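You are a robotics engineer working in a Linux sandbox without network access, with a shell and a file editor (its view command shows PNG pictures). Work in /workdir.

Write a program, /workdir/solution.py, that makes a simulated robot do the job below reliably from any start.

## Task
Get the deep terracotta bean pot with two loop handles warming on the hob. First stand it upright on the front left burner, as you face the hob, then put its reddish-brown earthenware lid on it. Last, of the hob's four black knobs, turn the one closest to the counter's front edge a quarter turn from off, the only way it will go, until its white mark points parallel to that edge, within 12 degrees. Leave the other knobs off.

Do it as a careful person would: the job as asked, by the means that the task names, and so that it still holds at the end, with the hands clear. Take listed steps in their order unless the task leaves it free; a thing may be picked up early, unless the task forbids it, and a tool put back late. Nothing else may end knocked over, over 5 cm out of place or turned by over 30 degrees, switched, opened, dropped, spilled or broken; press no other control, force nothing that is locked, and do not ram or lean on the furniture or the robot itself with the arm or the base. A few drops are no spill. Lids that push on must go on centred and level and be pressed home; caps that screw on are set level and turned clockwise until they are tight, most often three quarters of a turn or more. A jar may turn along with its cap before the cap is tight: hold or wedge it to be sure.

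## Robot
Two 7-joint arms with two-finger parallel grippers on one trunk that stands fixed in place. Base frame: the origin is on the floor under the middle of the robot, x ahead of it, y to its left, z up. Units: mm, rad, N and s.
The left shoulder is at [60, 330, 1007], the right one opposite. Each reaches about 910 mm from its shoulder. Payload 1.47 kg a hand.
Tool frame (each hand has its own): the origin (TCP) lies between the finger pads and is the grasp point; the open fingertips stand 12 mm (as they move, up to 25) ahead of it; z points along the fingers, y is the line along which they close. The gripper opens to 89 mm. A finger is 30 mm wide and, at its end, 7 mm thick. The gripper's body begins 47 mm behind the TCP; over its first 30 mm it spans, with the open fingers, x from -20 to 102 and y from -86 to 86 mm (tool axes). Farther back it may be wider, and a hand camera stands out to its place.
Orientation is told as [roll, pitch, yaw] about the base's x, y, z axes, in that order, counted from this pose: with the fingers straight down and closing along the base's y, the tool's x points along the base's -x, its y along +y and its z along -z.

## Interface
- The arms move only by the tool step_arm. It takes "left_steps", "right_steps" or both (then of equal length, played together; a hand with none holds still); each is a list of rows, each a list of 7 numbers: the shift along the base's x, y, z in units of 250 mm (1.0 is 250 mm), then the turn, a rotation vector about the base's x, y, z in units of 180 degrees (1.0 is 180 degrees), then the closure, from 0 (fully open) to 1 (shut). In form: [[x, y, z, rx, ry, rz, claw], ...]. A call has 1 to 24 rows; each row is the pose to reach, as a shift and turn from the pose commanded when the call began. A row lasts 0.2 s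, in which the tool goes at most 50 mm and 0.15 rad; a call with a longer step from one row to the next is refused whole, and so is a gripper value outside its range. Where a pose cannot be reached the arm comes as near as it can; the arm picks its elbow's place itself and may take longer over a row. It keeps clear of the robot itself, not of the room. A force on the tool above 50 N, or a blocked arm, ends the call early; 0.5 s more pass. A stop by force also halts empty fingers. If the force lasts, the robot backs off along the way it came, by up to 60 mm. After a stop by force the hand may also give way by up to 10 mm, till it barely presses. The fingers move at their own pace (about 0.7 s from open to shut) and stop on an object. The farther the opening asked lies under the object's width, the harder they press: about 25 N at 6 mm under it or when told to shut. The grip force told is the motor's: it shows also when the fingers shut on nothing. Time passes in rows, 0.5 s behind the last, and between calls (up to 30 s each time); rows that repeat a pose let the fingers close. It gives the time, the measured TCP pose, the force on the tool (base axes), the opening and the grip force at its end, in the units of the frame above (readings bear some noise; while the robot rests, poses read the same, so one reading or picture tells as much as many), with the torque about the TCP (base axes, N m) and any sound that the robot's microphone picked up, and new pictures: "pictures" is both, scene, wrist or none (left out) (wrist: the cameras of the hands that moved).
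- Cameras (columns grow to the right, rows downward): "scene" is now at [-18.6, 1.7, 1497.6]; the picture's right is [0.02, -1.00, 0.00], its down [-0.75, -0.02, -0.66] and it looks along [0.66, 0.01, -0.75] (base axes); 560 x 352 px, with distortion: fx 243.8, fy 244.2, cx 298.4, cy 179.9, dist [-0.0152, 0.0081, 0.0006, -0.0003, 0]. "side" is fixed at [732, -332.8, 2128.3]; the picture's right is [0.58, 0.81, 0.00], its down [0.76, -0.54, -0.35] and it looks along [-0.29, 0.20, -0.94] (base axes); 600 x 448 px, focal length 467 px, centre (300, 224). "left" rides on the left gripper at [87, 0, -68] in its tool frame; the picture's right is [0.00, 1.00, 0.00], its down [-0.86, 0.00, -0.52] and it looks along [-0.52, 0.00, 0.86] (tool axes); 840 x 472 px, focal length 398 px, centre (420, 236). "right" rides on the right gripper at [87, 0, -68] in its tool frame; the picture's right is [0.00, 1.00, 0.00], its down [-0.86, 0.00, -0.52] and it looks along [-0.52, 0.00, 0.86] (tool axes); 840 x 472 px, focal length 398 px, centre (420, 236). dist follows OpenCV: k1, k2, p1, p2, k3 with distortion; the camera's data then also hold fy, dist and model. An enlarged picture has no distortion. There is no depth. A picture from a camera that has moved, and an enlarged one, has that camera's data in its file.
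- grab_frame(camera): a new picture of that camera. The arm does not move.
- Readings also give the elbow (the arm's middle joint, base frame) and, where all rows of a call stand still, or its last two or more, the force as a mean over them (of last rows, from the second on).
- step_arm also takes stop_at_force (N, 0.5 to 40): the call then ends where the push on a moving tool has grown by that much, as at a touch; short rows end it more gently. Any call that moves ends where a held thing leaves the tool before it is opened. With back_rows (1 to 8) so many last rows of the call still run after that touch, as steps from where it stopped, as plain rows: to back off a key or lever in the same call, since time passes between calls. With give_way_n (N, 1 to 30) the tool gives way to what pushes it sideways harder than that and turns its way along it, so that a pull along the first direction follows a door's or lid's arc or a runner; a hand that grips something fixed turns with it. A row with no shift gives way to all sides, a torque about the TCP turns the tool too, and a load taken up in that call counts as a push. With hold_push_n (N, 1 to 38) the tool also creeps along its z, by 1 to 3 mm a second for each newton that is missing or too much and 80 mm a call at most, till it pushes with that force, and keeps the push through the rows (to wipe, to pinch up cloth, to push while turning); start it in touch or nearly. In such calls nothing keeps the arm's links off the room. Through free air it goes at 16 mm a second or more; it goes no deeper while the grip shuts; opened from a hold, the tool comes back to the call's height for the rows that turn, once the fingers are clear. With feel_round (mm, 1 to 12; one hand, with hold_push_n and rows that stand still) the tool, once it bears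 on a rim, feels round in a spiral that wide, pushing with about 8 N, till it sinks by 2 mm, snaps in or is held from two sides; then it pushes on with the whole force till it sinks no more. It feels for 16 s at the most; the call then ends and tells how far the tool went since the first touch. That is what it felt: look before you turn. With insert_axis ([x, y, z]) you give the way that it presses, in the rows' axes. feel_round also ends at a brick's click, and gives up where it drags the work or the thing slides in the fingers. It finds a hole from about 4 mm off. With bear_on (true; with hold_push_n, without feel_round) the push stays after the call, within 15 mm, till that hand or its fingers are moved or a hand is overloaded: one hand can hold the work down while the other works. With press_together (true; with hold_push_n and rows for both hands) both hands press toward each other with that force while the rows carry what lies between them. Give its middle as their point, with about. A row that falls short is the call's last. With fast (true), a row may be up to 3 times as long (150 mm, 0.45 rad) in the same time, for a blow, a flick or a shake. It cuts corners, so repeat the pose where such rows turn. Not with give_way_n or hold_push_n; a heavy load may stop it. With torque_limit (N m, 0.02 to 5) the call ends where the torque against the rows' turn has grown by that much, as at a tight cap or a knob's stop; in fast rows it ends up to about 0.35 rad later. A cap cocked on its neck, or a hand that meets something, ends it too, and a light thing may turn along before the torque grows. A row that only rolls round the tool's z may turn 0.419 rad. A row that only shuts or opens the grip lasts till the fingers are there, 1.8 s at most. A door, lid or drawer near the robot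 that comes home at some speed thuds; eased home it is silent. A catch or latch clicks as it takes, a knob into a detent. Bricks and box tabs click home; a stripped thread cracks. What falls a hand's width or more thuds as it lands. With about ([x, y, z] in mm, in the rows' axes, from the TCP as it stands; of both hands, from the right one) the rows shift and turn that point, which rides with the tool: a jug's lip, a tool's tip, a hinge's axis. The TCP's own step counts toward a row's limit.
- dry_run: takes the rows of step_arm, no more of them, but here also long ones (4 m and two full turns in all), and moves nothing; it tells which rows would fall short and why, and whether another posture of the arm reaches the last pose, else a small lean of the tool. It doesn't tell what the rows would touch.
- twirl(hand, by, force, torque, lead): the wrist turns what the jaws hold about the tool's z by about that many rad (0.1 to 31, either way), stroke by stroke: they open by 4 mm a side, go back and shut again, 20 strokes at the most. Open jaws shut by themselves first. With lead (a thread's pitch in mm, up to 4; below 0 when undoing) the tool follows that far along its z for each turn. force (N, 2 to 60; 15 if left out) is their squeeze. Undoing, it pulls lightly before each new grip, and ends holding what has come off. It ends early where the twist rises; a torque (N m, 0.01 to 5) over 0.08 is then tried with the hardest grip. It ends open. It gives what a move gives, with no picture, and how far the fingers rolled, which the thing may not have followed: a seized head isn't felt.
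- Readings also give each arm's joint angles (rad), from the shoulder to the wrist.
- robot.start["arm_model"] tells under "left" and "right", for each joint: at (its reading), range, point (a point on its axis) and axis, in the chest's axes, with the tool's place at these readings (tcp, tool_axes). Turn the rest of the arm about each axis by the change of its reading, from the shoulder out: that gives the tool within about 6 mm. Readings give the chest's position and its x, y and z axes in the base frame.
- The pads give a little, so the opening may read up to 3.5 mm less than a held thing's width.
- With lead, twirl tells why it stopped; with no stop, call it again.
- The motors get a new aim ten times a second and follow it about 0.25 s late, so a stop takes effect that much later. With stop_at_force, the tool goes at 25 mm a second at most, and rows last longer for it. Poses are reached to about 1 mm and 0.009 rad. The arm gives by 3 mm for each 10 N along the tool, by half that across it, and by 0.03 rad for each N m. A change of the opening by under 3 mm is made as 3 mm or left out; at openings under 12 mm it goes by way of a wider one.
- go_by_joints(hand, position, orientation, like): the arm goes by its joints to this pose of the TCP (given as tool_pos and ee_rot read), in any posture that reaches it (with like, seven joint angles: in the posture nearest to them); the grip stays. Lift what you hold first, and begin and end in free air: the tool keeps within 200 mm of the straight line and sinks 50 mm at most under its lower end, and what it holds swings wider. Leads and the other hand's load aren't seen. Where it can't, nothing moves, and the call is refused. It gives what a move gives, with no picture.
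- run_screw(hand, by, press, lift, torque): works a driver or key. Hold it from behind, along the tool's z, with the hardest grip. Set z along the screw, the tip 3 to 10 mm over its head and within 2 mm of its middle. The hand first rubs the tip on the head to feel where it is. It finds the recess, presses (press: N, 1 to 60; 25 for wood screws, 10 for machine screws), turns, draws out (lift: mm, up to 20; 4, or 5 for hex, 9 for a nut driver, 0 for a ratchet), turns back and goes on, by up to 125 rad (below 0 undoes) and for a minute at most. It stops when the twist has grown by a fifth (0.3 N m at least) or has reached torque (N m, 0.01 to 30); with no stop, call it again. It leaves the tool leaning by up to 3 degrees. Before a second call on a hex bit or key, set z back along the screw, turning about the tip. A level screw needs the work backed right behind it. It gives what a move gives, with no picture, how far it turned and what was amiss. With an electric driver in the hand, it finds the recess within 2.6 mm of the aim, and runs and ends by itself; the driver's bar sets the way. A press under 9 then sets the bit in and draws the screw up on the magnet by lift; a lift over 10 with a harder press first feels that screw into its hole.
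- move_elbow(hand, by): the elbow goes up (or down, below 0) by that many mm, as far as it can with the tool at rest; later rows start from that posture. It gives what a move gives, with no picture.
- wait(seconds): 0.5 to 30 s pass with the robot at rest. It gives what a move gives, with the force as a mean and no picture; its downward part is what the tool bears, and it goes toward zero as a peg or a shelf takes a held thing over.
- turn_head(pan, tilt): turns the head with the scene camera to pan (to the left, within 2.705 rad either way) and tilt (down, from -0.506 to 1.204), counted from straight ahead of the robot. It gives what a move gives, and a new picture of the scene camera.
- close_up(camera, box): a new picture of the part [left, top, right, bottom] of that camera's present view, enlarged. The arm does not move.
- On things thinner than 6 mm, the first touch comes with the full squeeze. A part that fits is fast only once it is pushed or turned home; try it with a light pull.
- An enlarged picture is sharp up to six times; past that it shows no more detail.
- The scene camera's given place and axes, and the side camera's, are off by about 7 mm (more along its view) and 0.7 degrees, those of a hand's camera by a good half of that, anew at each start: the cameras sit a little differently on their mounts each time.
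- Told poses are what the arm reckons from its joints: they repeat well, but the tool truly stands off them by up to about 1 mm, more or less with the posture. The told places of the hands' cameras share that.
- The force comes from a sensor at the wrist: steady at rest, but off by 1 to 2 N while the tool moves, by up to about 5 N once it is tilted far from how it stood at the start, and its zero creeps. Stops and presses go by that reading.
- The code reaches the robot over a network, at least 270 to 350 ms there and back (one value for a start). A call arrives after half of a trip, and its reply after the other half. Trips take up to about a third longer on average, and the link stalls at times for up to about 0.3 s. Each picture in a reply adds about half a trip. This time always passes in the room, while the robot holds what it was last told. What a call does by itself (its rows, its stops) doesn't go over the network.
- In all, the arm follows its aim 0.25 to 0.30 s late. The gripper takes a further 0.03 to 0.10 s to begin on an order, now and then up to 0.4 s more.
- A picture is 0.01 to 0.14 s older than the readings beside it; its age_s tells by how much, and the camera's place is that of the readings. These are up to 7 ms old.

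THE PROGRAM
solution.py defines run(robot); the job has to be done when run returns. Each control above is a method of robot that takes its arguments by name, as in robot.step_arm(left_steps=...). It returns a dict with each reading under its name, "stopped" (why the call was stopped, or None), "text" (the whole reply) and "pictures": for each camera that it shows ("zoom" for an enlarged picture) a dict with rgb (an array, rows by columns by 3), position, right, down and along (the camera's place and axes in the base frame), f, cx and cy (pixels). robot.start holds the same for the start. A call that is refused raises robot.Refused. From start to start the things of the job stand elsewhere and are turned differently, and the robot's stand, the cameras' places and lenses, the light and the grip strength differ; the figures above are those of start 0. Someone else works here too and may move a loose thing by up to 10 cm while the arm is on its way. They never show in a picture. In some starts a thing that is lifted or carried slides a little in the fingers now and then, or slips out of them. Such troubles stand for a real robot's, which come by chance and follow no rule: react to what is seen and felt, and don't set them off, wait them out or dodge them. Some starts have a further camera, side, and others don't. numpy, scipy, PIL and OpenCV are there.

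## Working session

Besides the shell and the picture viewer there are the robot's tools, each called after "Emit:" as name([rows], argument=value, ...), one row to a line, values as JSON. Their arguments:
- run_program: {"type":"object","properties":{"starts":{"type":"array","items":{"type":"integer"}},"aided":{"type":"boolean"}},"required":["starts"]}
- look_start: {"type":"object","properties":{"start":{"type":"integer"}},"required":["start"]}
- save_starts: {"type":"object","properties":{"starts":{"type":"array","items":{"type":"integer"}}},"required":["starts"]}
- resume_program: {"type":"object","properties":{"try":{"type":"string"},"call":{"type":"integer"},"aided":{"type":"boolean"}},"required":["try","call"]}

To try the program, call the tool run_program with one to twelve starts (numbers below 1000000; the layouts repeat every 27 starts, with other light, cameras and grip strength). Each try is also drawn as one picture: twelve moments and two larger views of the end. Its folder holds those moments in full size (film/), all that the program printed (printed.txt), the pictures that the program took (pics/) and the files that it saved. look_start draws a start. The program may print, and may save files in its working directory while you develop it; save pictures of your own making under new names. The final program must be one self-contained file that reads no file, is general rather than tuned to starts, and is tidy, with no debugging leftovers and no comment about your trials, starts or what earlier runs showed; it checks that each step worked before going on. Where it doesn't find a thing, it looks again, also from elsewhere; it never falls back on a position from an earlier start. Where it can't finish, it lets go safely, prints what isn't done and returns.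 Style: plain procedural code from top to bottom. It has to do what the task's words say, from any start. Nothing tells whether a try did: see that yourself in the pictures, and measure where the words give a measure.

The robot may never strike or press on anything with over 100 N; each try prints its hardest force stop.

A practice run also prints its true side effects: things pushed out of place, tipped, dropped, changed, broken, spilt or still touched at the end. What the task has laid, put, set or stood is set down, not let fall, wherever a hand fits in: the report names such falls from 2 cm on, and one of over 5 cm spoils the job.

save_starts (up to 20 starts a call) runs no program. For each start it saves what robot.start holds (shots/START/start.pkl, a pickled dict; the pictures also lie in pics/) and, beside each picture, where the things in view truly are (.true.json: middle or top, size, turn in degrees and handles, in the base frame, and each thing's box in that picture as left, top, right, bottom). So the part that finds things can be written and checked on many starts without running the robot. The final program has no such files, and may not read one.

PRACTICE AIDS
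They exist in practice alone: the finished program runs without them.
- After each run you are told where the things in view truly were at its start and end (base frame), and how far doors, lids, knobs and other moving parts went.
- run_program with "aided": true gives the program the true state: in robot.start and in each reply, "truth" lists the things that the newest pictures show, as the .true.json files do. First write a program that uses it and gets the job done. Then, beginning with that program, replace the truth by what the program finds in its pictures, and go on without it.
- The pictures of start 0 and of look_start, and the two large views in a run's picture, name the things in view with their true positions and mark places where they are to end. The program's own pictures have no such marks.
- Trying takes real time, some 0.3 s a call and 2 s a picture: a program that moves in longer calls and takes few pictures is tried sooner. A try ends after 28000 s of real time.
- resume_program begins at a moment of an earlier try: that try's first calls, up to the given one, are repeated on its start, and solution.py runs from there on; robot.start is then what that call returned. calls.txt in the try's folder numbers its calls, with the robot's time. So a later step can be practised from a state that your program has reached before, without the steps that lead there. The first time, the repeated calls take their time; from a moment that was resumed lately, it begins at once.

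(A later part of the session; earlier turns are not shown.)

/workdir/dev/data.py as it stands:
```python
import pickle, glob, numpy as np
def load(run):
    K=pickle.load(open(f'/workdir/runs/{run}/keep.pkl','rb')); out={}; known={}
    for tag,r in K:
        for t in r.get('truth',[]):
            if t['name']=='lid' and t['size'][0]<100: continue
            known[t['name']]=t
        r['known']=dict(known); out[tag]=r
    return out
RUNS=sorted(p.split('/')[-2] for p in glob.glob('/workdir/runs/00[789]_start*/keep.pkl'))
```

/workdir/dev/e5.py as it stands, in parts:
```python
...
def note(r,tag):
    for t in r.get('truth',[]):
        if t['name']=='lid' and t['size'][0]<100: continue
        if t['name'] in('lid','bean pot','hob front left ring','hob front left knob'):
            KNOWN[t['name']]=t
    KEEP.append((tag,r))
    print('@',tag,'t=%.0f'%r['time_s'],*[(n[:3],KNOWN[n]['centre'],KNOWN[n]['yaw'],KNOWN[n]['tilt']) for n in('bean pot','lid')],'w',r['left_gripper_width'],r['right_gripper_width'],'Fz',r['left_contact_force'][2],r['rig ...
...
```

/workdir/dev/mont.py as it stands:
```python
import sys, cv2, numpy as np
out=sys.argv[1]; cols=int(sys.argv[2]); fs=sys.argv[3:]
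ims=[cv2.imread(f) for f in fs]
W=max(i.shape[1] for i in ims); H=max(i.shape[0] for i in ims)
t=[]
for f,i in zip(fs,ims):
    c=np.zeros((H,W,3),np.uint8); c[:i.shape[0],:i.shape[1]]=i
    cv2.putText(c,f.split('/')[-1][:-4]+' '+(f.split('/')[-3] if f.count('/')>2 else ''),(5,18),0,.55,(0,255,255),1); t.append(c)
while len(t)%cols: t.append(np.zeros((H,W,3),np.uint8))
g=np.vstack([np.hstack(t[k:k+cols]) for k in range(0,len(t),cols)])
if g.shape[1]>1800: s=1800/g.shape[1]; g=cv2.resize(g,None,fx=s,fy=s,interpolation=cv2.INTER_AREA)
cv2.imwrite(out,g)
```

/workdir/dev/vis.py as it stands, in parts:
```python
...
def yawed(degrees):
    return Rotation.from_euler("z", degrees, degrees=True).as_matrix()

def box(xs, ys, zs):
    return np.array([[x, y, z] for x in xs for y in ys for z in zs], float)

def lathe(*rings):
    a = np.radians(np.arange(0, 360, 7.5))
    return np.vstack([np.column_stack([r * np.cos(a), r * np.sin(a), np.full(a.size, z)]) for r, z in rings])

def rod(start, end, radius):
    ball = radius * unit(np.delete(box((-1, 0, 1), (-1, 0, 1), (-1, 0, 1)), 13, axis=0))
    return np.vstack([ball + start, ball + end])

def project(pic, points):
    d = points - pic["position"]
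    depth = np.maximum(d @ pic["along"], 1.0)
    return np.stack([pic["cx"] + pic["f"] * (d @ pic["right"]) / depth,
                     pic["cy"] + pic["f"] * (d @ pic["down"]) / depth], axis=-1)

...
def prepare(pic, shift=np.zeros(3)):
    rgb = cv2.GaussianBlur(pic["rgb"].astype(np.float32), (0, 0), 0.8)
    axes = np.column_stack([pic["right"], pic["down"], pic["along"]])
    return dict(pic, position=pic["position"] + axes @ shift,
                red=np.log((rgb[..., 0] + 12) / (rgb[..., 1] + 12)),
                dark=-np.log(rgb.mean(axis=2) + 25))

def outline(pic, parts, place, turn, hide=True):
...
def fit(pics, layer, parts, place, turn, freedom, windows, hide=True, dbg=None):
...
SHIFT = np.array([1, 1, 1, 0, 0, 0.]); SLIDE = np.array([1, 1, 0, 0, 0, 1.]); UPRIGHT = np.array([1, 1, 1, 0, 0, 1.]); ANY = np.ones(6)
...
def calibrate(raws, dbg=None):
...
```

View /workdir/view/m.png

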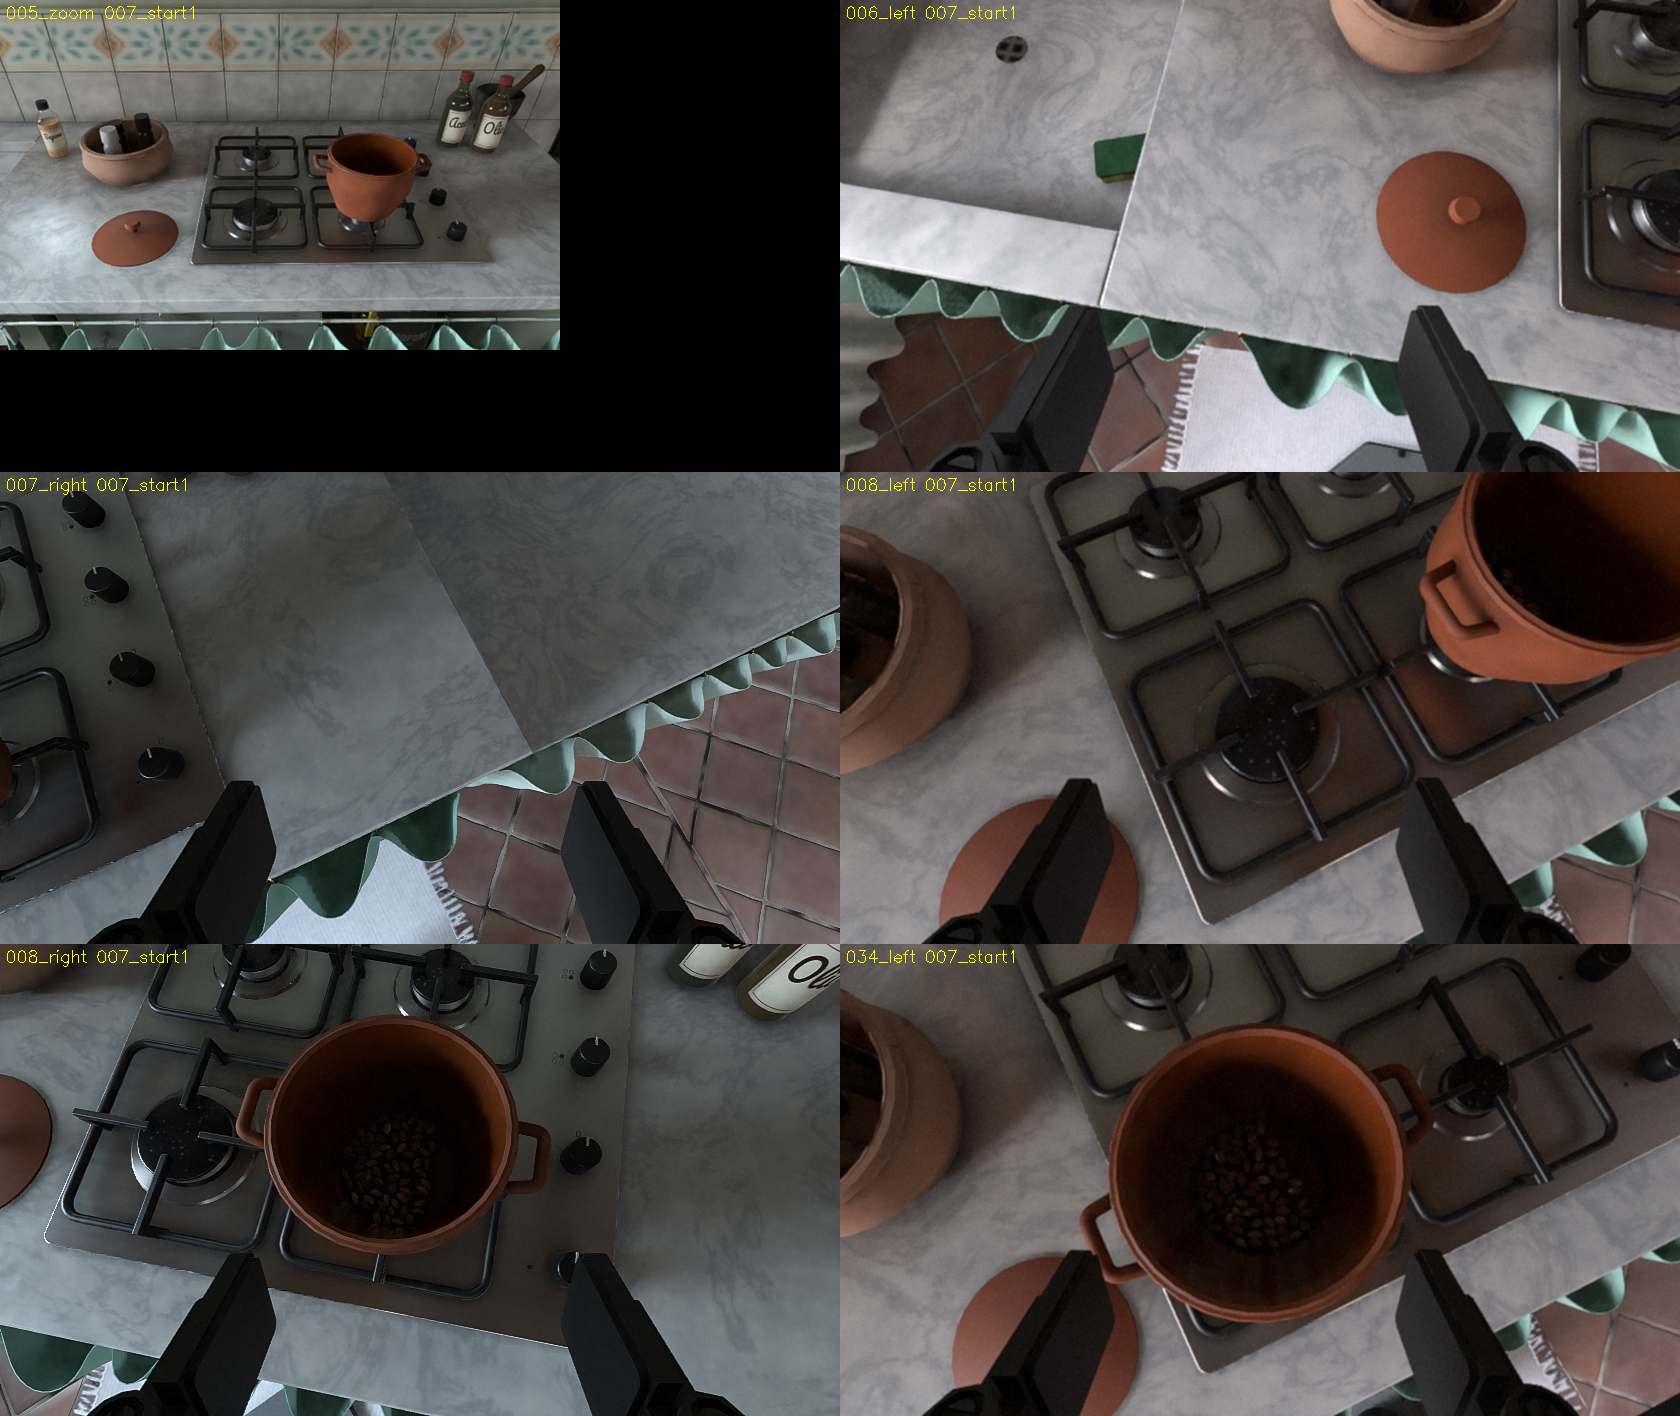

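```bash
cd /workdir; cat > dev/g6.py <<'E'
import sys,time; sys.path.insert(0,'dev')
from vis import *
from data import *
np.set_printoptions(precision=1,suppress=True,linewidth=200)
def handle(s):
    c=[np.array([v,s*u,z]) for v,u,z in ((-22,84,98),(-22,112.5,104),(22,112.5,104),(22,84,98))]
    return [rod(c[i],c[i+1],5) for i in range(3)]
POT=[lathe((52,0),(70,22),(80,38),(85,55),(85,112)),lathe((86,111),(88,114),(88,117),(86,120))]+handle(1)+handle(-1)
LID=[lathe((88,0),(88,4),(10,16)),lathe((16,32),(14,42))]
CAL={}
for run in RUNS:
    D=load(run)
    for h,tags in (('left',('start','parkL','look')),('right',('start','parkR','look'))):
        CAL[run,h]=calibrate([D[t]['pictures'][h] for t in tags])[0]
pickle.dump(CAL,open('dev/cal.pkl','wb'))
for run in RUNS:
    D=load(run)
    for tag,h,name,M in (('look','right','bean pot',POT),('look','left','bean pot',POT),('potlook','left','bean pot',POT),('parkL','left','lid',LID),('lidfar','left','lid',LID),('lidmid','left','lid',LID),('lidnear','left','lid',LID)):
        if tag not in D: continue
        t=D[tag]['known'][name]; foot=np.array(t['centre'])-[0,0,t['size'][2]/2]; R=yawed(t['yaw']+90)
        s=''
        for sh in (np.zeros(3),CAL[run,h]):
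            pic=prepare(D[tag]['pictures'][h],sh)
            p,Rr,sup=fit([pic],'red',M,foot,R,UPRIGHT,(12,6,3,2))
            s+=f' {p-foot} yaw {np.degrees(Rotation.from_matrix(Rr@R.T).as_rotvec()[2]):.1f} sup {sup:.2f} |'
        print(run[4:],tag,h,s)
    print(CAL[run,'left'],CAL[run,'right'])
E
python dev/g6.py
```

```text
start0 look right  [-0.8  4.  -5.7] yaw 0.0 sup 0.61 | [-0.   2.3  0.1] yaw 0.0 sup 0.61 |
start0 look left  [-2.4  3.9 10.8] yaw 8.3 sup 0.75 | [-0.7  2.5  3.3] yaw 4.8 sup 0.75 |
start0 potlook left  [-0.5  1.9 12.7] yaw -0.4 sup 0.61 | [-0.1  0.4  1.9] yaw -0.4 sup 0.61 |
start0 parkL left  [-3.4  1.2  4.9] yaw 0.1 sup 1.00 | [-1.   0.4 -5.7] yaw -0.7 sup 1.00 |
start0 lidfar left  [-2.2  1.3  7.3] yaw 0.7 sup 1.00 | [-1.   0.1 -3.6] yaw 0.7 sup 1.00 |
start0 lidmid left  [-1.3  1.4  7.9] yaw 0.7 sup 0.81 | [-0.2  0.4 -2.9] yaw 0.8 sup 0.81 |
start0 lidnear left  [-13.9  23.1   8.4] yaw -1.7 sup 0.85 | [-12.8  22.   -2.4] yaw -3.6 sup 0.86 |
[ 1.2  0.3 10.9] [ 1.8 -1.6 -5.5]
start1 look right  [-0.1  1.7 -4.6] yaw 0.1 sup 0.62 | [-1.2  1.  -1.1] yaw 0.1 sup 0.62 |
start1 look left  [ 2.7  1.1 -2.5] yaw 3.8 sup 0.79 | [0.1 0.7 2.3] yaw 4.1 sup 0.79 |
start1 potlook left  [ 1.1  0.8 -7.7] yaw 0.1 sup 0.61 | [-1.   0.  -2.9] yaw 0.1 sup 0.61 |
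start1 parkL left  [  4.7  -2.9 -11.8] yaw 0.8 sup 1.00 | [ 3.  -4.9 -7.2] yaw 0.8 sup 1.00 |
start1 lidfar left  [  1.6  -0.3 -11. ] yaw 1.2 sup 1.00 | [-0.  -1.7 -6.2] yaw 1.2 sup 1.00 |
start1 lidmid left  [  1.4   0.6 -10.1] yaw 1.1 sup 0.82 | [-0.2 -0.9 -5.2] yaw 1.4 sup 0.83 |
start1 lidnear left  [ 1.4  0.9 -9.6] yaw 0.5 sup 0.81 | [-0.2 -0.6 -4.7] yaw 1.3 sup 0.80 |
[ 1.6  0.9 -5. ] [ 0.5  0.3 -3.6]
start16 look right  [-0.9 -2.7  1.7] yaw -0.2 sup 0.70 | [ 1.1 -0.8 -6.1] yaw -0.2 sup 0.69 |
start16 look left  [-5.2  5.5  1.8] yaw 3.1 sup 0.70 | [-3.2  4.5  0.4] yaw 3.1 sup 0.70 |
start16 potlook left  [-2.3  2.   2.2] yaw -0.2 sup 0.65 | [-0.5  1.  -0.9] yaw -0.2 sup 0.65 |
start16 parkL left  [-5.2 -2.2 -5.8] yaw -0.1 sup 0.81 | [-2.9 -1.6 -8.7] yaw -0.2 sup 0.81 |
start16 lidfar left  [-2.7  1.5 -1.9] yaw 0.3 sup 1.00 | [-0.7  1.2 -5.1] yaw 0.7 sup 1.00 |
start16 lidmid left  [-2.4  0.9 -1. ] yaw 0.2 sup 0.83 | [-0.4  0.5 -4.1] yaw 0.3 sup 0.83 |
start16 lidnear left  [-2.7  1.2 -0.6] yaw 0.3 sup 0.86 | [-0.8  0.8 -3.7] yaw 0.0 sup 0.85 |
[-0.1 -1.6  3.4] [-1.6 -0.4  8.1]
start2 look right  [ 5.2  4.1 -5.3] yaw 0.2 sup 0.69 | [ 2.6 -0.5 -5.9] yaw 0.2 sup 0.69 |
start2 look left  [2.6 1.8 3.6] yaw 6.6 sup 0.70 | [0.8 1.1 0.1] yaw 4.8 sup 0.73 |
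start2 potlook left  [ 3.2 -0.2  3.8] yaw -0.1 sup 0.60 | [ 0.7 -0.3 -0.5] yaw -0.1 sup 0.60 |
start2 parkL left  [ 3.8  0.5 -0.5] yaw -0.3 sup 1.00 | [ 2.7 -1.2 -5.1] yaw 0.3 sup 1.00 |
start2 lidfar left  [3.3 1.5 0.2] yaw 0.2 sup 1.00 | [ 1.1  0.2 -4.2] yaw 0.5 sup 1.00 |
start2 lidmid left  [2.9 1.5 0.9] yaw 0.8 sup 0.82 | [ 0.8  0.2 -3.5] yaw 0.7 sup 0.81 |
start2 lidnear left  [3.  1.7 1.9] yaw 0.3 sup 0.81 | [ 0.8  0.4 -2.4] yaw 0.4 sup 0.81 |
[1.6 2.5 4.1] [ 4.5  2.9 -0.1]
start23 look right  [  2.    3.9 -11.2] yaw -0.3 sup 0.62 | [ 0.7  0.8 -4. ] yaw -0.3 sup 0.62 |
start23 look left  [-3.3 -1.7  8.5] yaw 9.2 sup 0.78 | [0.6 0.  5.6] yaw 4.5 sup 0.75 |
start23 potlook left  [-1.5 -3.  10.3] yaw 0.1 sup 0.61 | [ 1.5 -1.5 -0.2] yaw 0.1 sup 0.61 |
start23 parkL left  [ 1.  -8.6  2.2] yaw 1.6 sup 0.58 | [ 3.4 -4.5 -7.2] yaw -0.5 sup 0.58 |
start23 lidfar left  [ 0.4 -4.7  6.6] yaw 1.6 sup 1.00 | [ 3.  -2.5 -3.8] yaw 1.5 sup 1.00 |
start23 lidmid left  [-0.5 -3.4  7.4] yaw 1.4 sup 0.82 | [ 2.1 -1.3 -3.1] yaw 1.3 sup 0.82 |
start23 lidnear left  [-1.4 -3.2  7.4] yaw 1.4 sup 0.88 | [ 1.2 -1.1 -3.1] yaw 1.0 sup 0.88 |
[-2.9 -0.4 10.6] [ 2.9 -0.  -7.5]
start9 look right  [ 2.3  7.1 -3.7] yaw -0.2 sup 0.66 | [ 0.2  0.6 -0.6] yaw -0.1 sup 0.61 |
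start9 look left  [1.  0.1 5.2] yaw 8.1 sup 0.76 | [2.8 1.5 1.6] yaw 5.6 sup 0.76 |
start9 potlook left  [-0.3 -1.9  4. ] yaw 0.5 sup 0.60 | [ 1.  -0.7 -1.7] yaw 0.5 sup 0.61 |
start9 parkL left  [-0.1 -2.9 -1.7] yaw 0.5 sup 0.76 | [ 0.9 -1.  -7.3] yaw 0.4 sup 0.76 |
start9 lidfar left  [-0.2 -0.6  1.2] yaw 1.0 sup 1.00 | [ 0.6  0.9 -4.5] yaw 0.8 sup 1.00 |
start9 lidmid left  [-0.3 -1.7  1.8] yaw 1.2 sup 0.82 | [ 0.5 -0.1 -3.9] yaw 0.7 sup 0.82 |
start9 lidnear left  [-0.1 -2.7  3. ] yaw 1.2 sup 0.84 | [ 0.7 -1.1 -2.8] yaw 1.0 sup 0.84 |
[-1.7  0.   5.8] [7.8 2.9 2.1]
```

```bash
cd /workdir; P=runs/007_start1/pics; python dev/mont.py view/m.png 3 $P/014_left.png $P/014_right.png $P/016_left.png $P/017_right.png $P/022_left.png $P/027_right.png $P/038_left.png $P/039_left.png $P/043_left.png $P/045_left.png $P/046_left.png $P/050_left.png $P/053_right.png $P/054_right.png $P/063_right.png
```

```text
(no output)
```

View /workdir/view/m.png

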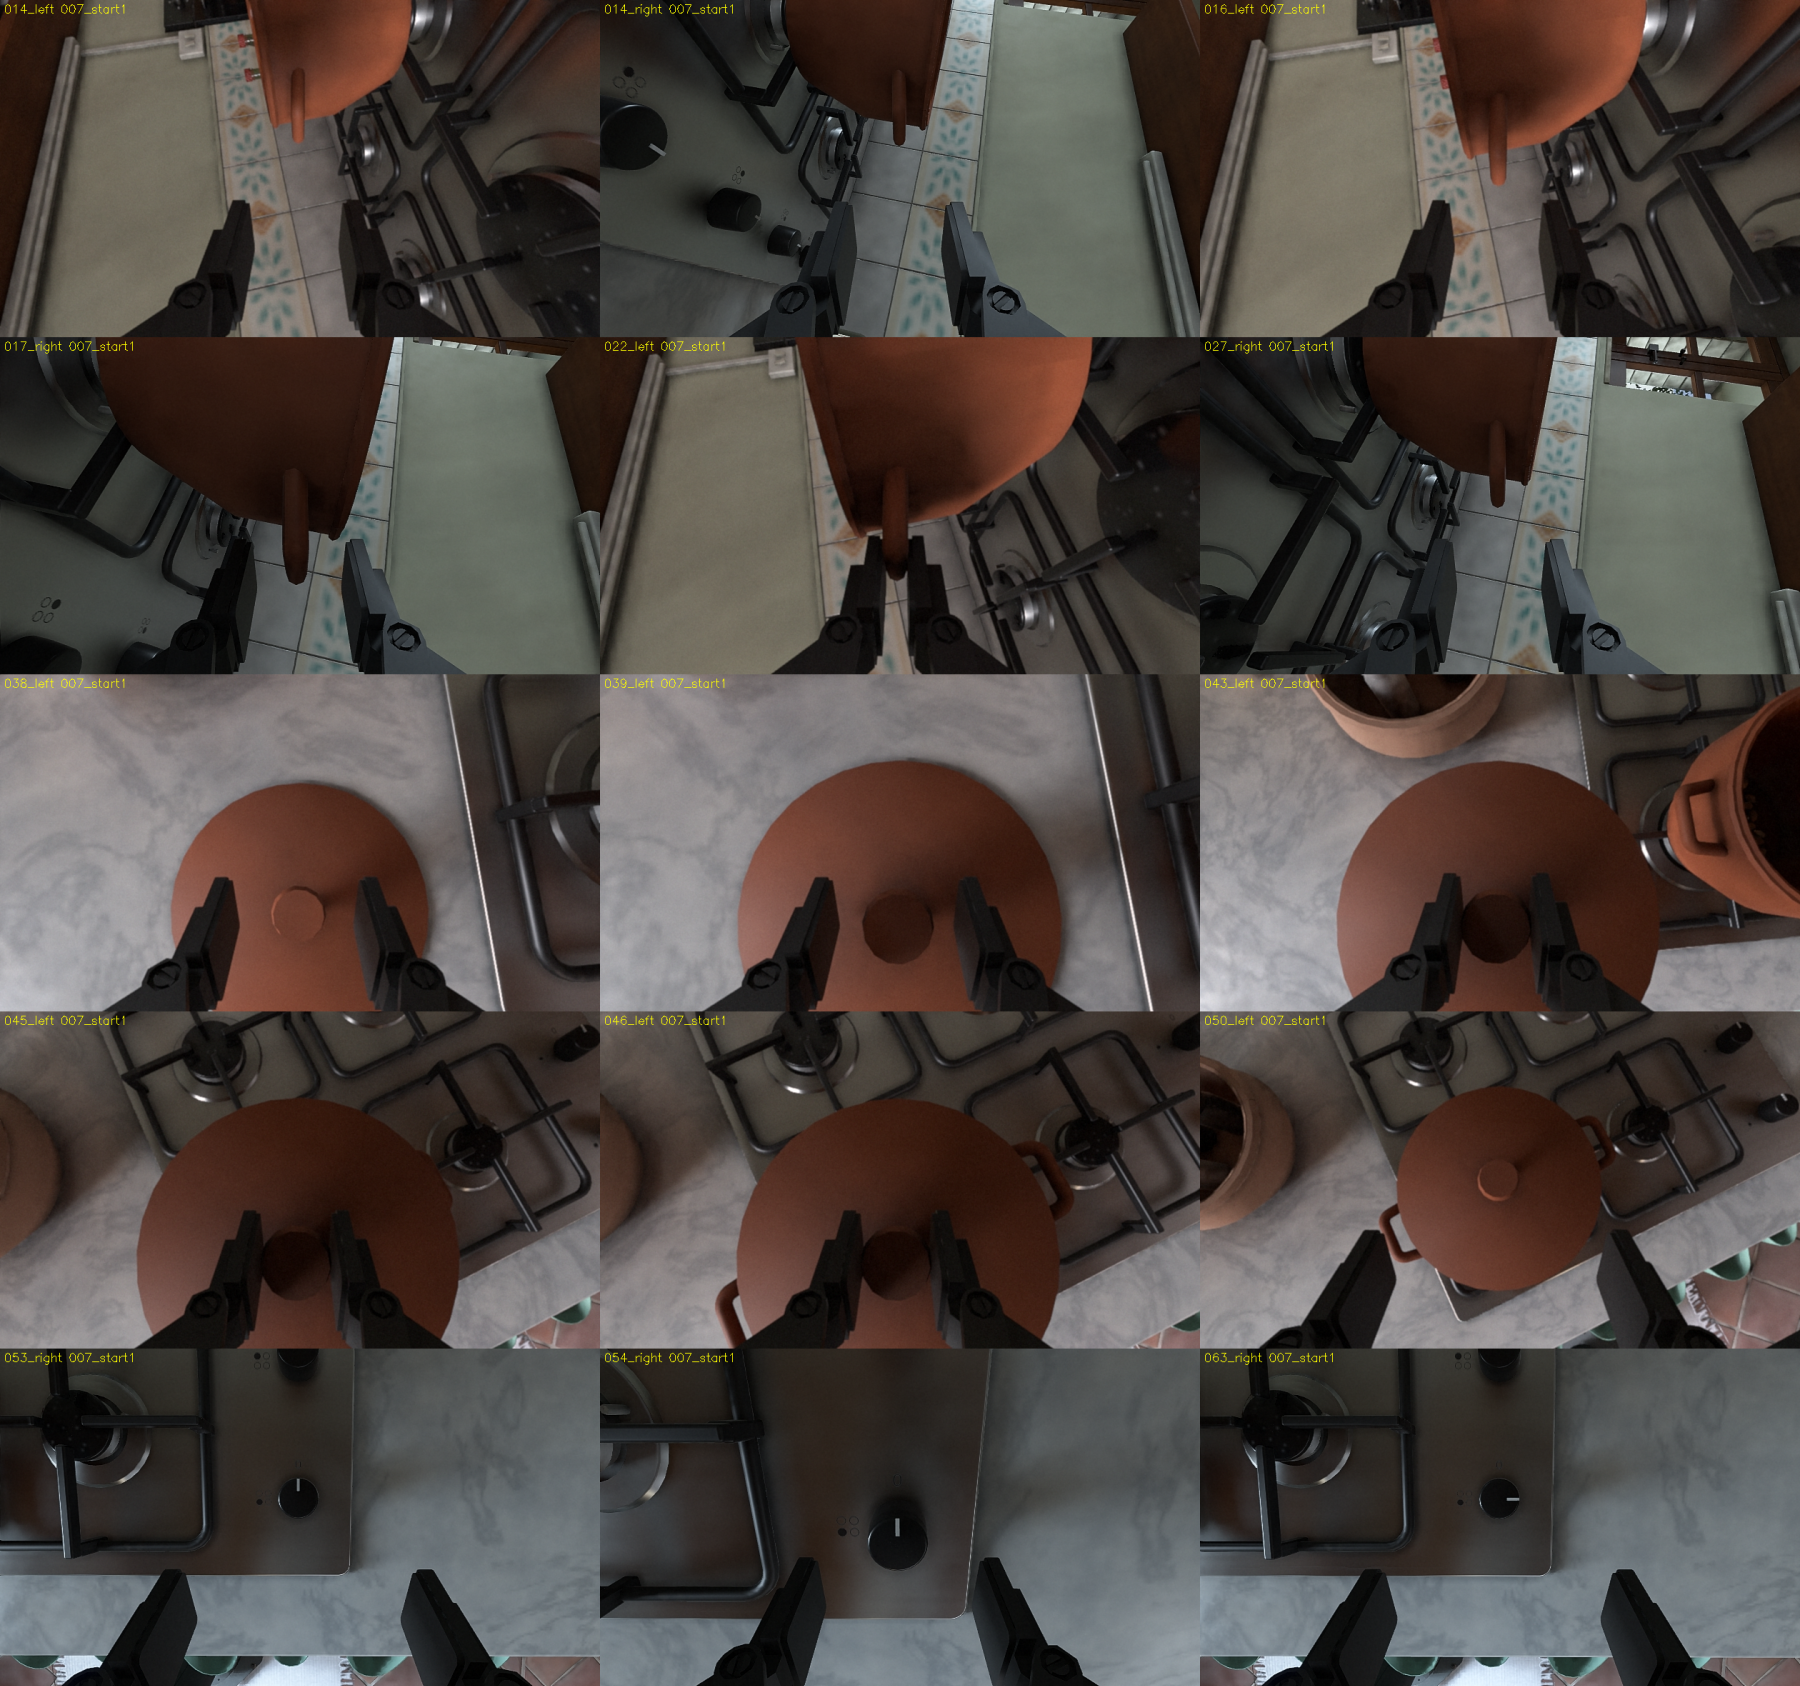

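```bash
cd /workdir; cat > dev/g7.py <<'E'
import sys,time; sys.path.insert(0,'dev')
from vis import *
from data import *
CAL=pickle.load(open('dev/cal.pkl','rb'))
xs=np.arange(420,-160,-0.7); ys=np.arange(150,-500,-0.7)
out=[]
for dz,srcs in ((-42,(('look','left'),)),(-42,(('look','right'),))):
    acc=0;n=0
    for run in RUNS:
        D=load(run); top=np.array(D['start']['known']['hob front left ring']['top'])
        for tag,h in srcs:
            if tag not in D: continue
            pic=prepare(D[tag]['pictures'][h],CAL[run,h])
            P=np.stack([*np.meshgrid(xs,ys,indexing='ij'),np.full((len(xs),len(ys)),dz)],-1)+top
            uv=(project(pic,P)-.5).astype(np.float32)
            im=cv2.remap(pic['rgb'],uv[...,0],uv[...,1],cv2.INTER_LINEAR).astype(float)
            m=im.sum(2,keepdims=True)>0
            acc=acc+im/im[m[...,0]].mean()*90;n=n+m
    im=np.clip(acc/np.maximum(n,1),0,255).astype(np.uint8)[...,::-1].copy()
    for x in range(-150,420,50):
        r=int((420-x)/.7); cv2.line(im,(0,r),(12,r),(0,255,255),1); cv2.putText(im,str(x),(14,r+4),0,.4,(0,255,255))
    for y in range(-450,150,50):
        c=int((150-y)/.7); cv2.line(im,(c,0),(c,12),(0,255,255),1); cv2.putText(im,str(y),(c-12,24),0,.4,(0,255,255))
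    out.append(im)
cv2.imwrite('view/m.png',np.hstack(out))
E
python dev/g7.py
```

```text
(no output)
```

View /workdir/view/m.png

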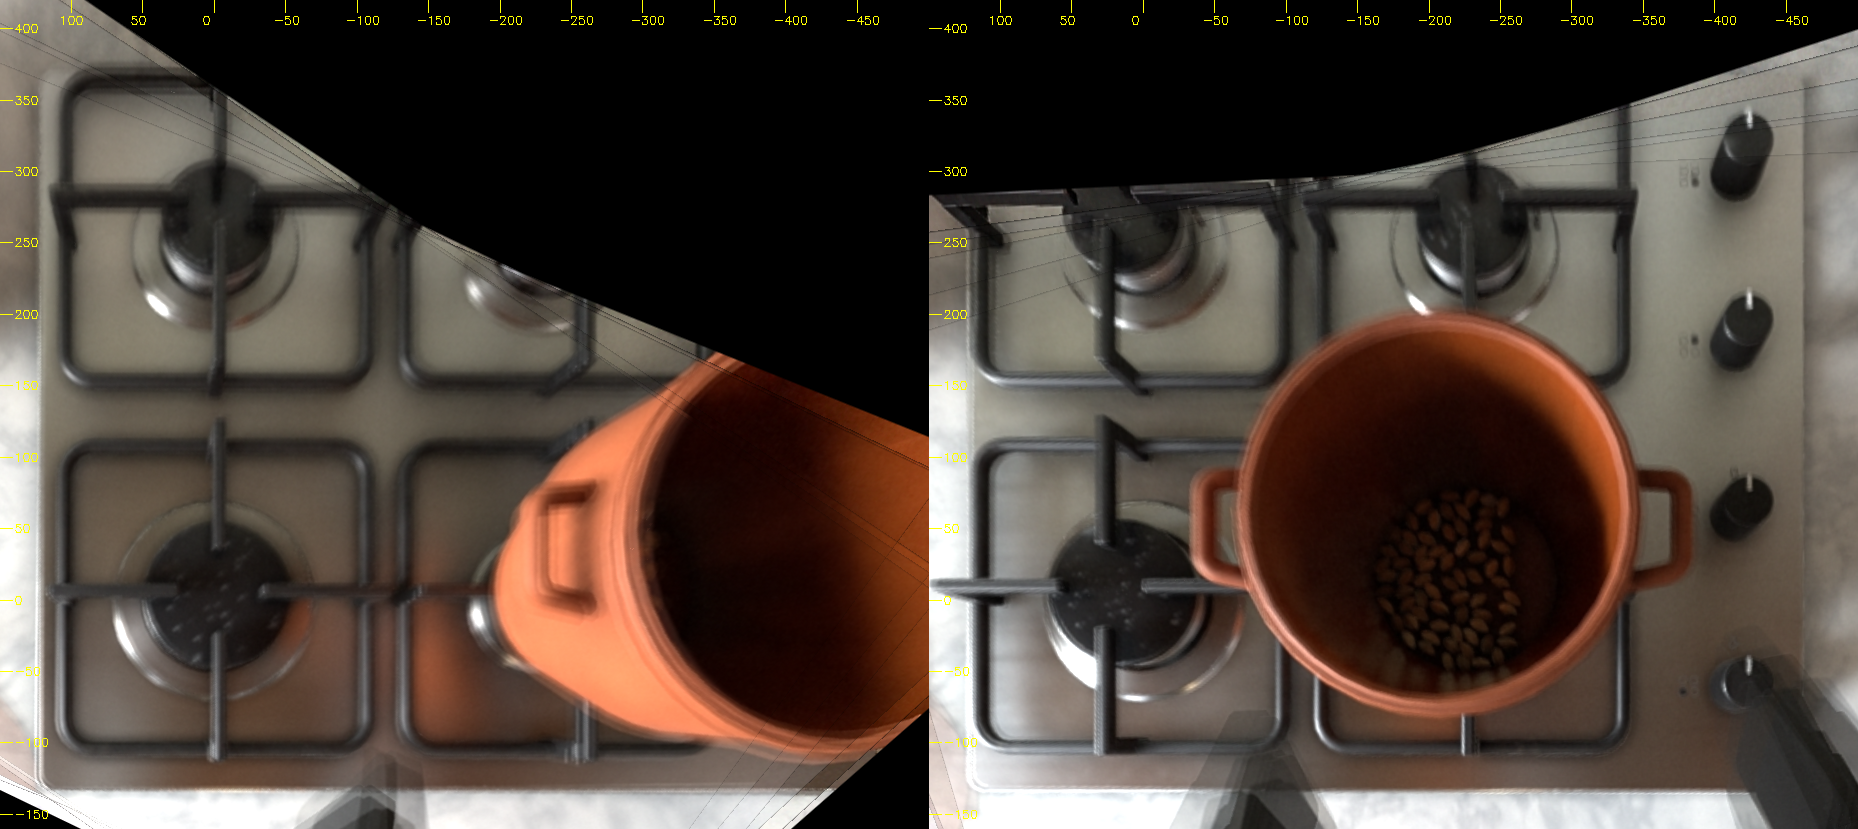

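```bash
cd /workdir; cat > dev/g8.py <<'E'
import sys,time; sys.path.insert(0,'dev')
from vis import *
from data import *
np.set_printoptions(precision=1,suppress=True,linewidth=200)
CAL=pickle.load(open('dev/cal.pkl','rb'))
pics={}
for run in RUNS:
    D=load(run); top=np.array(D['start']['known']['hob front left ring']['top'])
    for tag,h in (('look','left'),('look','right'),('parkL','left'),('parkR','right'),('potlook','left'),('knobfar','right'),('knobnear','right'),('done','left')):
        if tag not in D: continue
        pic=prepare(D[tag]['pictures'][h],CAL[run,h]); pic['position']=pic['position']-top
        pics.setdefault((tag,h),[]).append(pic)
def F(name,parts,views,fr=SHIFT):
    P=[p for v in views for p in pics[v]]
    c=np.vstack(parts).mean(0); d={}
    q,_,sup=fit(P,'dark',[p-c for p in parts],c,np.eye(3),fr,(6,4,3,2),dbg=d)
    print(name,c,'->',q,'sup %.2f res %.2f drop %.2f'%(sup,np.median(d['res'][d['drop']>.1]),np.median(d['drop'])))
L,R_,PL,PR,PK,KF,KN,DN=pics.keys()
for nm,a,b in (('left',(-80,103,-33),(80,103,-33)),('right',(-80,-103,-33),(80,-103,-33)),('front',(-103,-80,-33),(-103,80,-33)),('back',(103,-80,-33),(103,80,-33))):
    F('FL frame '+nm,[rod(a,b,4.5)],(L,R_,PL))
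    o=np.array([0,-232,0]); F('FR frame '+nm,[rod(a+o,b+o,4.5)],(PK,DN,KF,PR))
    o=np.array([240,0,0]); F('BL frame '+nm,[rod(a+o,b+o,4.5)],(L,R_,PL,PK))
for nm,bx in (('l',((-4,4),(55,100),(-10,0))),('r',((-4,4),(-55,-100),(-10,0))),('f',((-55,-100),(-4,4),(-10,0))),('b',((55,100),(-4,4),(-10,0)))):
    F('FL arm '+nm,[box(*bx)],(L,R_,PL))
    o=np.array([240,0,0]); F('BL arm '+nm,[box(*bx)+o],(L,R_,PL,PK))
    o=np.array([0,-232,0]); F('FR arm '+nm,[box(*bx)+o],(PK,DN,KF,PR))
for k in range(4):
    F('knob',[lathe((17.5,-42),(17.5,-14))+[-60+120*k,-415,0]],(R_,PR,KF,KN,DN))
P=[p for v in pics.values() for p in v]
d={}
fit(P,'dark',[box((-132,372),(121,-459),(-48,-42))],np.zeros(3),np.eye(3),np.zeros(6),(6,),dbg=d)
for nm,ax,v in (('front',0,-132),('back',0,372),('left',1,121),('right',1,-459)):
    for z in (-48,-42):
        m=(abs(d['points'][:,ax]-v)<.1)&(d['drop']>.2)&(abs(d['points'][:,2]-z)<1)
        if m.sum(): print(nm,z,m.sum(),np.percentile(d['res'][m],[25,50,75]),np.median(d['drop'][m]).round(2))
E
python dev/g8.py
```

```text
FL frame left [ -0. 103. -33.] -> [  0.4 100.6 -28.6] sup 0.77 res -0.49 drop 0.51
FR frame left [  -0. -129.  -33.] -> [   4.2 -131.8  -30.5] sup 0.21 res -0.60 drop 0.02
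BL frame left [240. 103. -33.] -> [242.6 101.7 -33.3] sup 0.89 res 0.02 drop 0.45
FL frame right [  -0. -103.  -33.] -> [   1.  -104.4  -31.8] sup 0.56 res -0.69 drop 0.22
FR frame right [  -0. -335.  -33.] -> [   1.9 -335.6  -31.9] sup 0.86 res -0.34 drop 0.37
BL frame right [ 240. -103.  -33.] -> [ 239.6 -104.   -32.6] sup 0.90 res -0.02 drop 0.29
FL frame front [-103.   -0.  -33.] -> [-101.2   -3.   -30.6] sup 0.76 res -0.23 drop 0.20
FR frame front [-103. -232.  -33.] -> [-101.6 -231.4  -30.1] sup 0.77 res -0.31 drop 0.30
BL frame front [137.  -0. -33.] -> [133.9   7.6 -21.7] sup 0.33 res -0.23 drop 0.09
FL frame back [103.  -0. -33.] -> [103.3   4.5 -29.9] sup 0.64 res 0.23 drop 0.18
FR frame back [ 103. -232.  -33.] -> [ 105.5 -230.   -34.7] sup 0.73 res 0.05 drop 0.22
BL frame back [343.  -0. -33.] -> [345.4   0.7 -26.5] sup 0.87 res -0.12 drop 0.64
FL arm l [ 0.  77.5 -5. ] -> [-0.7 80.5 -3.9] sup 0.62 res 0.11 drop 0.19
BL arm l [240.   77.5  -5. ] -> [248.2  83.   -5.4] sup 0.74 res -0.38 drop 0.50
FR arm l [   0.  -154.5   -5. ] -> [   0.5 -160.8   -0.5] sup 0.54 res -0.58 drop 0.18
FL arm r [  0.  -77.5  -5. ] -> [  0.1 -70.9  -6.8] sup 0.42 res -0.38 drop 0.10
BL arm r [240.  -77.5  -5. ] -> [235.4 -79.2   9.8] sup 0.74 res -0.05 drop 0.54
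FR arm r [   0.  -309.5   -5. ] -> [   0.7 -314.1   -8.8] sup 0.75 res -0.26 drop 0.24
FL arm f [-77.5   0.   -5. ] -> [-83.5  -3.2  -0. ] sup 0.51 res -0.20 drop 0.16
BL arm f [162.5   0.   -5. ] -> [166.6  -0.8  -8.1] sup 0.76 res -0.59 drop 0.31
FR arm f [ -77.5 -232.    -5. ] -> [ -83.8 -234.5  -10.3] sup 0.58 res -0.19 drop 0.23
FL arm b [77.5  0.  -5. ] -> [83. -2. -6.] sup 0.73 res -0.66 drop 0.28
BL arm b [317.5   0.   -5. ] -> [321.4  -2.1 -14.7] sup 0.79 res -0.16 drop 0.44
FR arm b [  77.5 -232.    -5. ] -> [  84.6 -232.9   -8.9] sup 0.66 res -0.26 drop 0.32
knob [ -60. -415.  -28.] -> [ -60.3 -413.9  -32.3] sup 0.55 res -0.53 drop 0.19
knob [  60. -415.  -28.] -> [  60.4 -414.5  -32.5] sup 0.96 res -0.49 drop 0.48
knob [ 180. -415.  -28.] -> [ 180.8 -414.5  -32.9] sup 0.98 res -0.45 drop 0.60
knob [ 300. -415.  -28.] -> [ 300.7 -414.8  -32.2] sup 0.99 res -0.41 drop 0.74
front -48 81 [-1.2 -0.3  2.1] 0.57
front -42 1218 [-0.9  0.3  1.2] 0.59
back -48 1 [0. 0. 0.] 0.21
back -42 79 [-2.2 -0.9  1.8] 0.78
left -48 228 [-3.6 -0.9  0.9] 0.78
left -42 637 [-2.1 -0.9  0.9] 0.76
right -48 10 [0.1 3.  3.3] 0.27
right -42 183 [0.3 1.8 2.7] 0.4
```

```bash
cd /workdir; cat > dev/g9.py <<'E'
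import sys,time; sys.path.insert(0,'dev')
from vis import *
from data import *
np.set_printoptions(precision=1,suppress=True,linewidth=200)
CAL=pickle.load(open('dev/cal.pkl','rb'))
D=load('007_start0')
for t in ('lidfar','lidmid','lidnear','lidat','lidshut'):
    if t in D: print(t,D[t]['time_s'],D[t]['known']['lid']['centre'],D[t]['known']['lid']['yaw'])
ms=set(); rel=[]
for i in range(27):
    s=pickle.load(open(f'shots/{i}/start.pkl','rb')); p=s['pictures']['scene']; ms.add((p.get('model'),p['rgb'].shape)); 
    if i<4: print(p['dist'],p['f'],p['fy'])
    import json
    T={t['name']:t for t in json.load(open(f'shots/{i}/pics/000_scene.true.json'))['things']}
    if 'lid' in T and 'hob front left ring' in T: rel.append(np.array(T['lid']['centre'])-T['hob front left ring']['top'])
print(ms); print(np.array(rel)[:,:2].T)
def handle(s):
    c=[np.array([v,s*u,z]) for v,u,z in ((-22,84,98),(-22,112.5,104),(22,112.5,104),(22,84,98))]
    return [rod(c[i],c[i+1],5) for i in range(3)]
POT=[lathe((52,0),(70,22),(80,38),(85,55),(85,112)),lathe((86,111),(88,114),(88,117),(86,120))]+handle(1)+handle(-1)
for views in ((('far','left'),('far','right'),('pre','left'),('pre','right'),('at','left'),('at','right')),(('look','right'),('look','left'),('potlook','left'))):
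    P=[];Rs=[];N=[]
    for run in RUNS:
        D=load(run)
        for tag,h in views:
            if tag not in D: continue
            t=D[tag]['known']['bean pot']; foot=np.array(t['centre'])-[0,0,60]; R=yawed(t['yaw']+90)
            d={}; pic=prepare(D[tag]['pictures'][h],CAL[run,h])
            fit([pic],'red',POT,foot,R,np.zeros(6),(8,),dbg=d)
            k=d['drop']>.2; P.append((d['points'][k]-foot)@R); Rs.append(d['res'][k]); N.append(d['normals'][k])
    P=np.vstack(P);Rs=np.concatenate(Rs);N=np.vstack(N); r=np.hypot(P[:,0],P[:,1])
    for z in range(0,122,6):
        m=(abs(P[:,2]-z)<3)&(r<89)
        if m.sum()>10: print(f'z{z} r{r[m].mean():.0f} n{m.sum()} nz{N[m,2].mean():.1f}',np.percentile(Rs[m],[25,50,75]),end=' | ')
    print()
    for nm,m in (('up',(r>92)&(N[:,2]>.7)),('down',(r>92)&(N[:,2]<-.7)),('outer',(abs(P[:,1])>114)&(abs(N[:,1])>.7)),('inner',(abs(P[:,1])<111)&(r>95)&(abs(N[:,1])>.7)),('sideout',(r>92)&(abs(P[:,0])>24)&(abs(N[:,0])>.7)),('sidein',(r>92)&(abs(P[:,0])<20)&(abs(N[:,0])>.7))):
        if m.sum()>10: print(nm,m.sum(),np.percentile(Rs[m],[25,50,75]),end=' | ')
    print()
E
python dev/g9.py
```

```text
lidfar 72.6 [562.0, 411.0, 951.0] -81.0
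lidmid 74.3 [562.0, 411.0, 951.0] -81.0
lidnear 75.9 [593.0, 360.0, 951.0] -81.0
lidat 79.4 [612.0, 331.0, 951.0] -82.0
[-0.  0.  0. -0.  0.] 243.8 244.2
[-0.  0.  0. -0.  0.] 278.5 279.0
[-0.  0.  0. -0.  0.] 245.3 245.8
[-0.  0.  0. -0.  0.] 306.5 307.1
{('radial', (352, 560, 3))}
[[-138.  -48.  -21.  -28.  -56.  -35.  -32. -108.  -74. -129.  -20.  -48.  -94.  -57.  -20.    1.  -44.  -99. -128.   -7. -132.  -67. -102. -146.   -9.  -45. -131.]
 [ 336.  249.  339.  331.  247.  320.  310.  343.  266.  215.  262.  294.  275.  326.  227.  332.  246.  270.  300.  302.  313.  336.  296.  212.  234.  289.  336.]]
z0 r52 n538 nz-0.8 [3.6 4.8 6. ] | z6 r57 n78 nz-0.6 [5.2 6.  6.8] | z12 r62 n76 nz-0.6 [4.4 5.2 6.1] | z18 r67 n77 nz-0.6 [2.4 3.2 4. ] | z24 r70 n154 nz-0.6 [0.  0.8 2. ] | z30 r75 n77 nz-0.5 [-2.  -1.2 -0.8] | z36 r79 n190 nz-0.5 [-3.6 -3.2 -2.1] | z42 r81 n72 nz-0.3 [-3.6 -3.2 -2.8] | z48 r83 n70 nz-0.3 [-3.2 -2.8 -2. ] | z54 r85 n183 nz-0.2 [-2.4 -1.6 -0.8] | z60 r85 n57 nz0.0 [-0.4  0.   0.8] | z66 r85 n69 nz0.0 [-0.8 -0.4  0.4] | z72 r85 n65 nz0.0 [-0.8 -0.4  0. ] | z78 r85 n61 nz0.0 [-0.8 -0.4  0. ] | z84 r85 n62 nz0.0 [-0.8 -0.4 -0.1] | z102 r86 n32 nz0.2 [-0.8 -0.4  0.4] | z108 r85 n63 nz0.0 [-0.8 -0.4  0. ] | z114 r88 n149 nz-0.3 [-3.2 -2.4 -1.6] | z120 r86 n2129 nz1.0 [0.4 0.8 1.6] | 
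up 1006 [-1.2 -0.4  0. ] | down 979 [-2.  -1.2 -0.4] | outer 313 [-6.8 -6.4 -5.6] | 
z24 r70 n79 nz-0.5 [5.2 5.6 6.8] | z30 r75 n24 nz-0.5 [4.8 5.2 6.6] | z36 r80 n154 nz-0.4 [-0.8  1.6  4. ] | z42 r81 n17 nz-0.3 [-2.   0.   0.8] | z48 r83 n21 nz-0.3 [-1.6 -0.4  0.4] | z54 r85 n194 nz-0.1 [-1.2  0.   0.8] | z60 r85 n21 nz0.0 [-0.4  0.4  1.2] | z66 r85 n20 nz0.0 [-0.1  0.4  1.2] | z72 r85 n20 nz0.0 [-0.1  0.4  1.3] | z78 r85 n21 nz0.0 [0.4 0.8 1.2] | z84 r85 n18 nz0.0 [-0.4  0.4  0.8] | z90 r85 n17 nz0.0 [-0.4  0.4  0.8] | z96 r85 n13 nz0.0 [-0.8 -0.4  1.6] | z114 r88 n191 nz-0.1 [-1.2 -0.4  0.2] | z120 r86 n273 nz0.6 [-1.2  0.   0.4] | 
outer 802 [-6.  -4.8 -3.6] | inner 401 [3.6 4.  4.8] | sideout 705 [-5.2 -2.  -0.4] | sidein 266 [-1.2  0.   0.4] | 
```

```bash
cd /workdir; cat > dev/g10.py <<'E'
import sys,time; sys.path.insert(0,'dev')
from vis import *
from data import *
CAL=pickle.load(open('dev/cal.pkl','rb'))
def handle(s):
    c=[np.array([v,s*u,z]) for v,u,z in ((-22,84,98),(-22,112.5,104),(22,112.5,104),(22,84,98))]
    return [rod(c[i],c[i+1],5) for i in range(3)]
POT=[lathe((52,0),(70,22),(80,38),(85,55),(85,112)),lathe((86,111),(88,114),(88,117),(86,120))]+handle(1)+handle(-1)
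run='007_start1'; D=load(run); ims=[]
for tag,h,c in (('look','right',(300,180)),('potlook','left',(420,230)),('at','left',(420,200)),('pre','right',(420,150))):
    t=D[tag]['known']['bean pot']; foot=np.array(t['centre'])-[0,0,60]; R=yawed(t['yaw']+90)
    pic=prepare(D[tag]['pictures'][h],CAL[run,h])
    P,N=outline(pic,POT,foot,R); uv=project(pic,P)
    im=cv2.resize(np.clip(pic['rgb']*1.6,0,255).astype(np.uint8)[...,::-1],None,fx=2,fy=2,interpolation=cv2.INTER_CUBIC)
    for u,v in uv: cv2.circle(im,(int(u*2),int(v*2)),1,(0,255,0),-1)
    x0=max(0,c[0]*2-(200 if tag=='look' else 450)); im=im[0:800,x0:x0+900]; ims.append(im)
cv2.imwrite('view/m.png',np.vstack([np.hstack(ims[:2]),np.hstack(ims[2:])]))
E
python dev/g10.py
```

```text
(no output)
```

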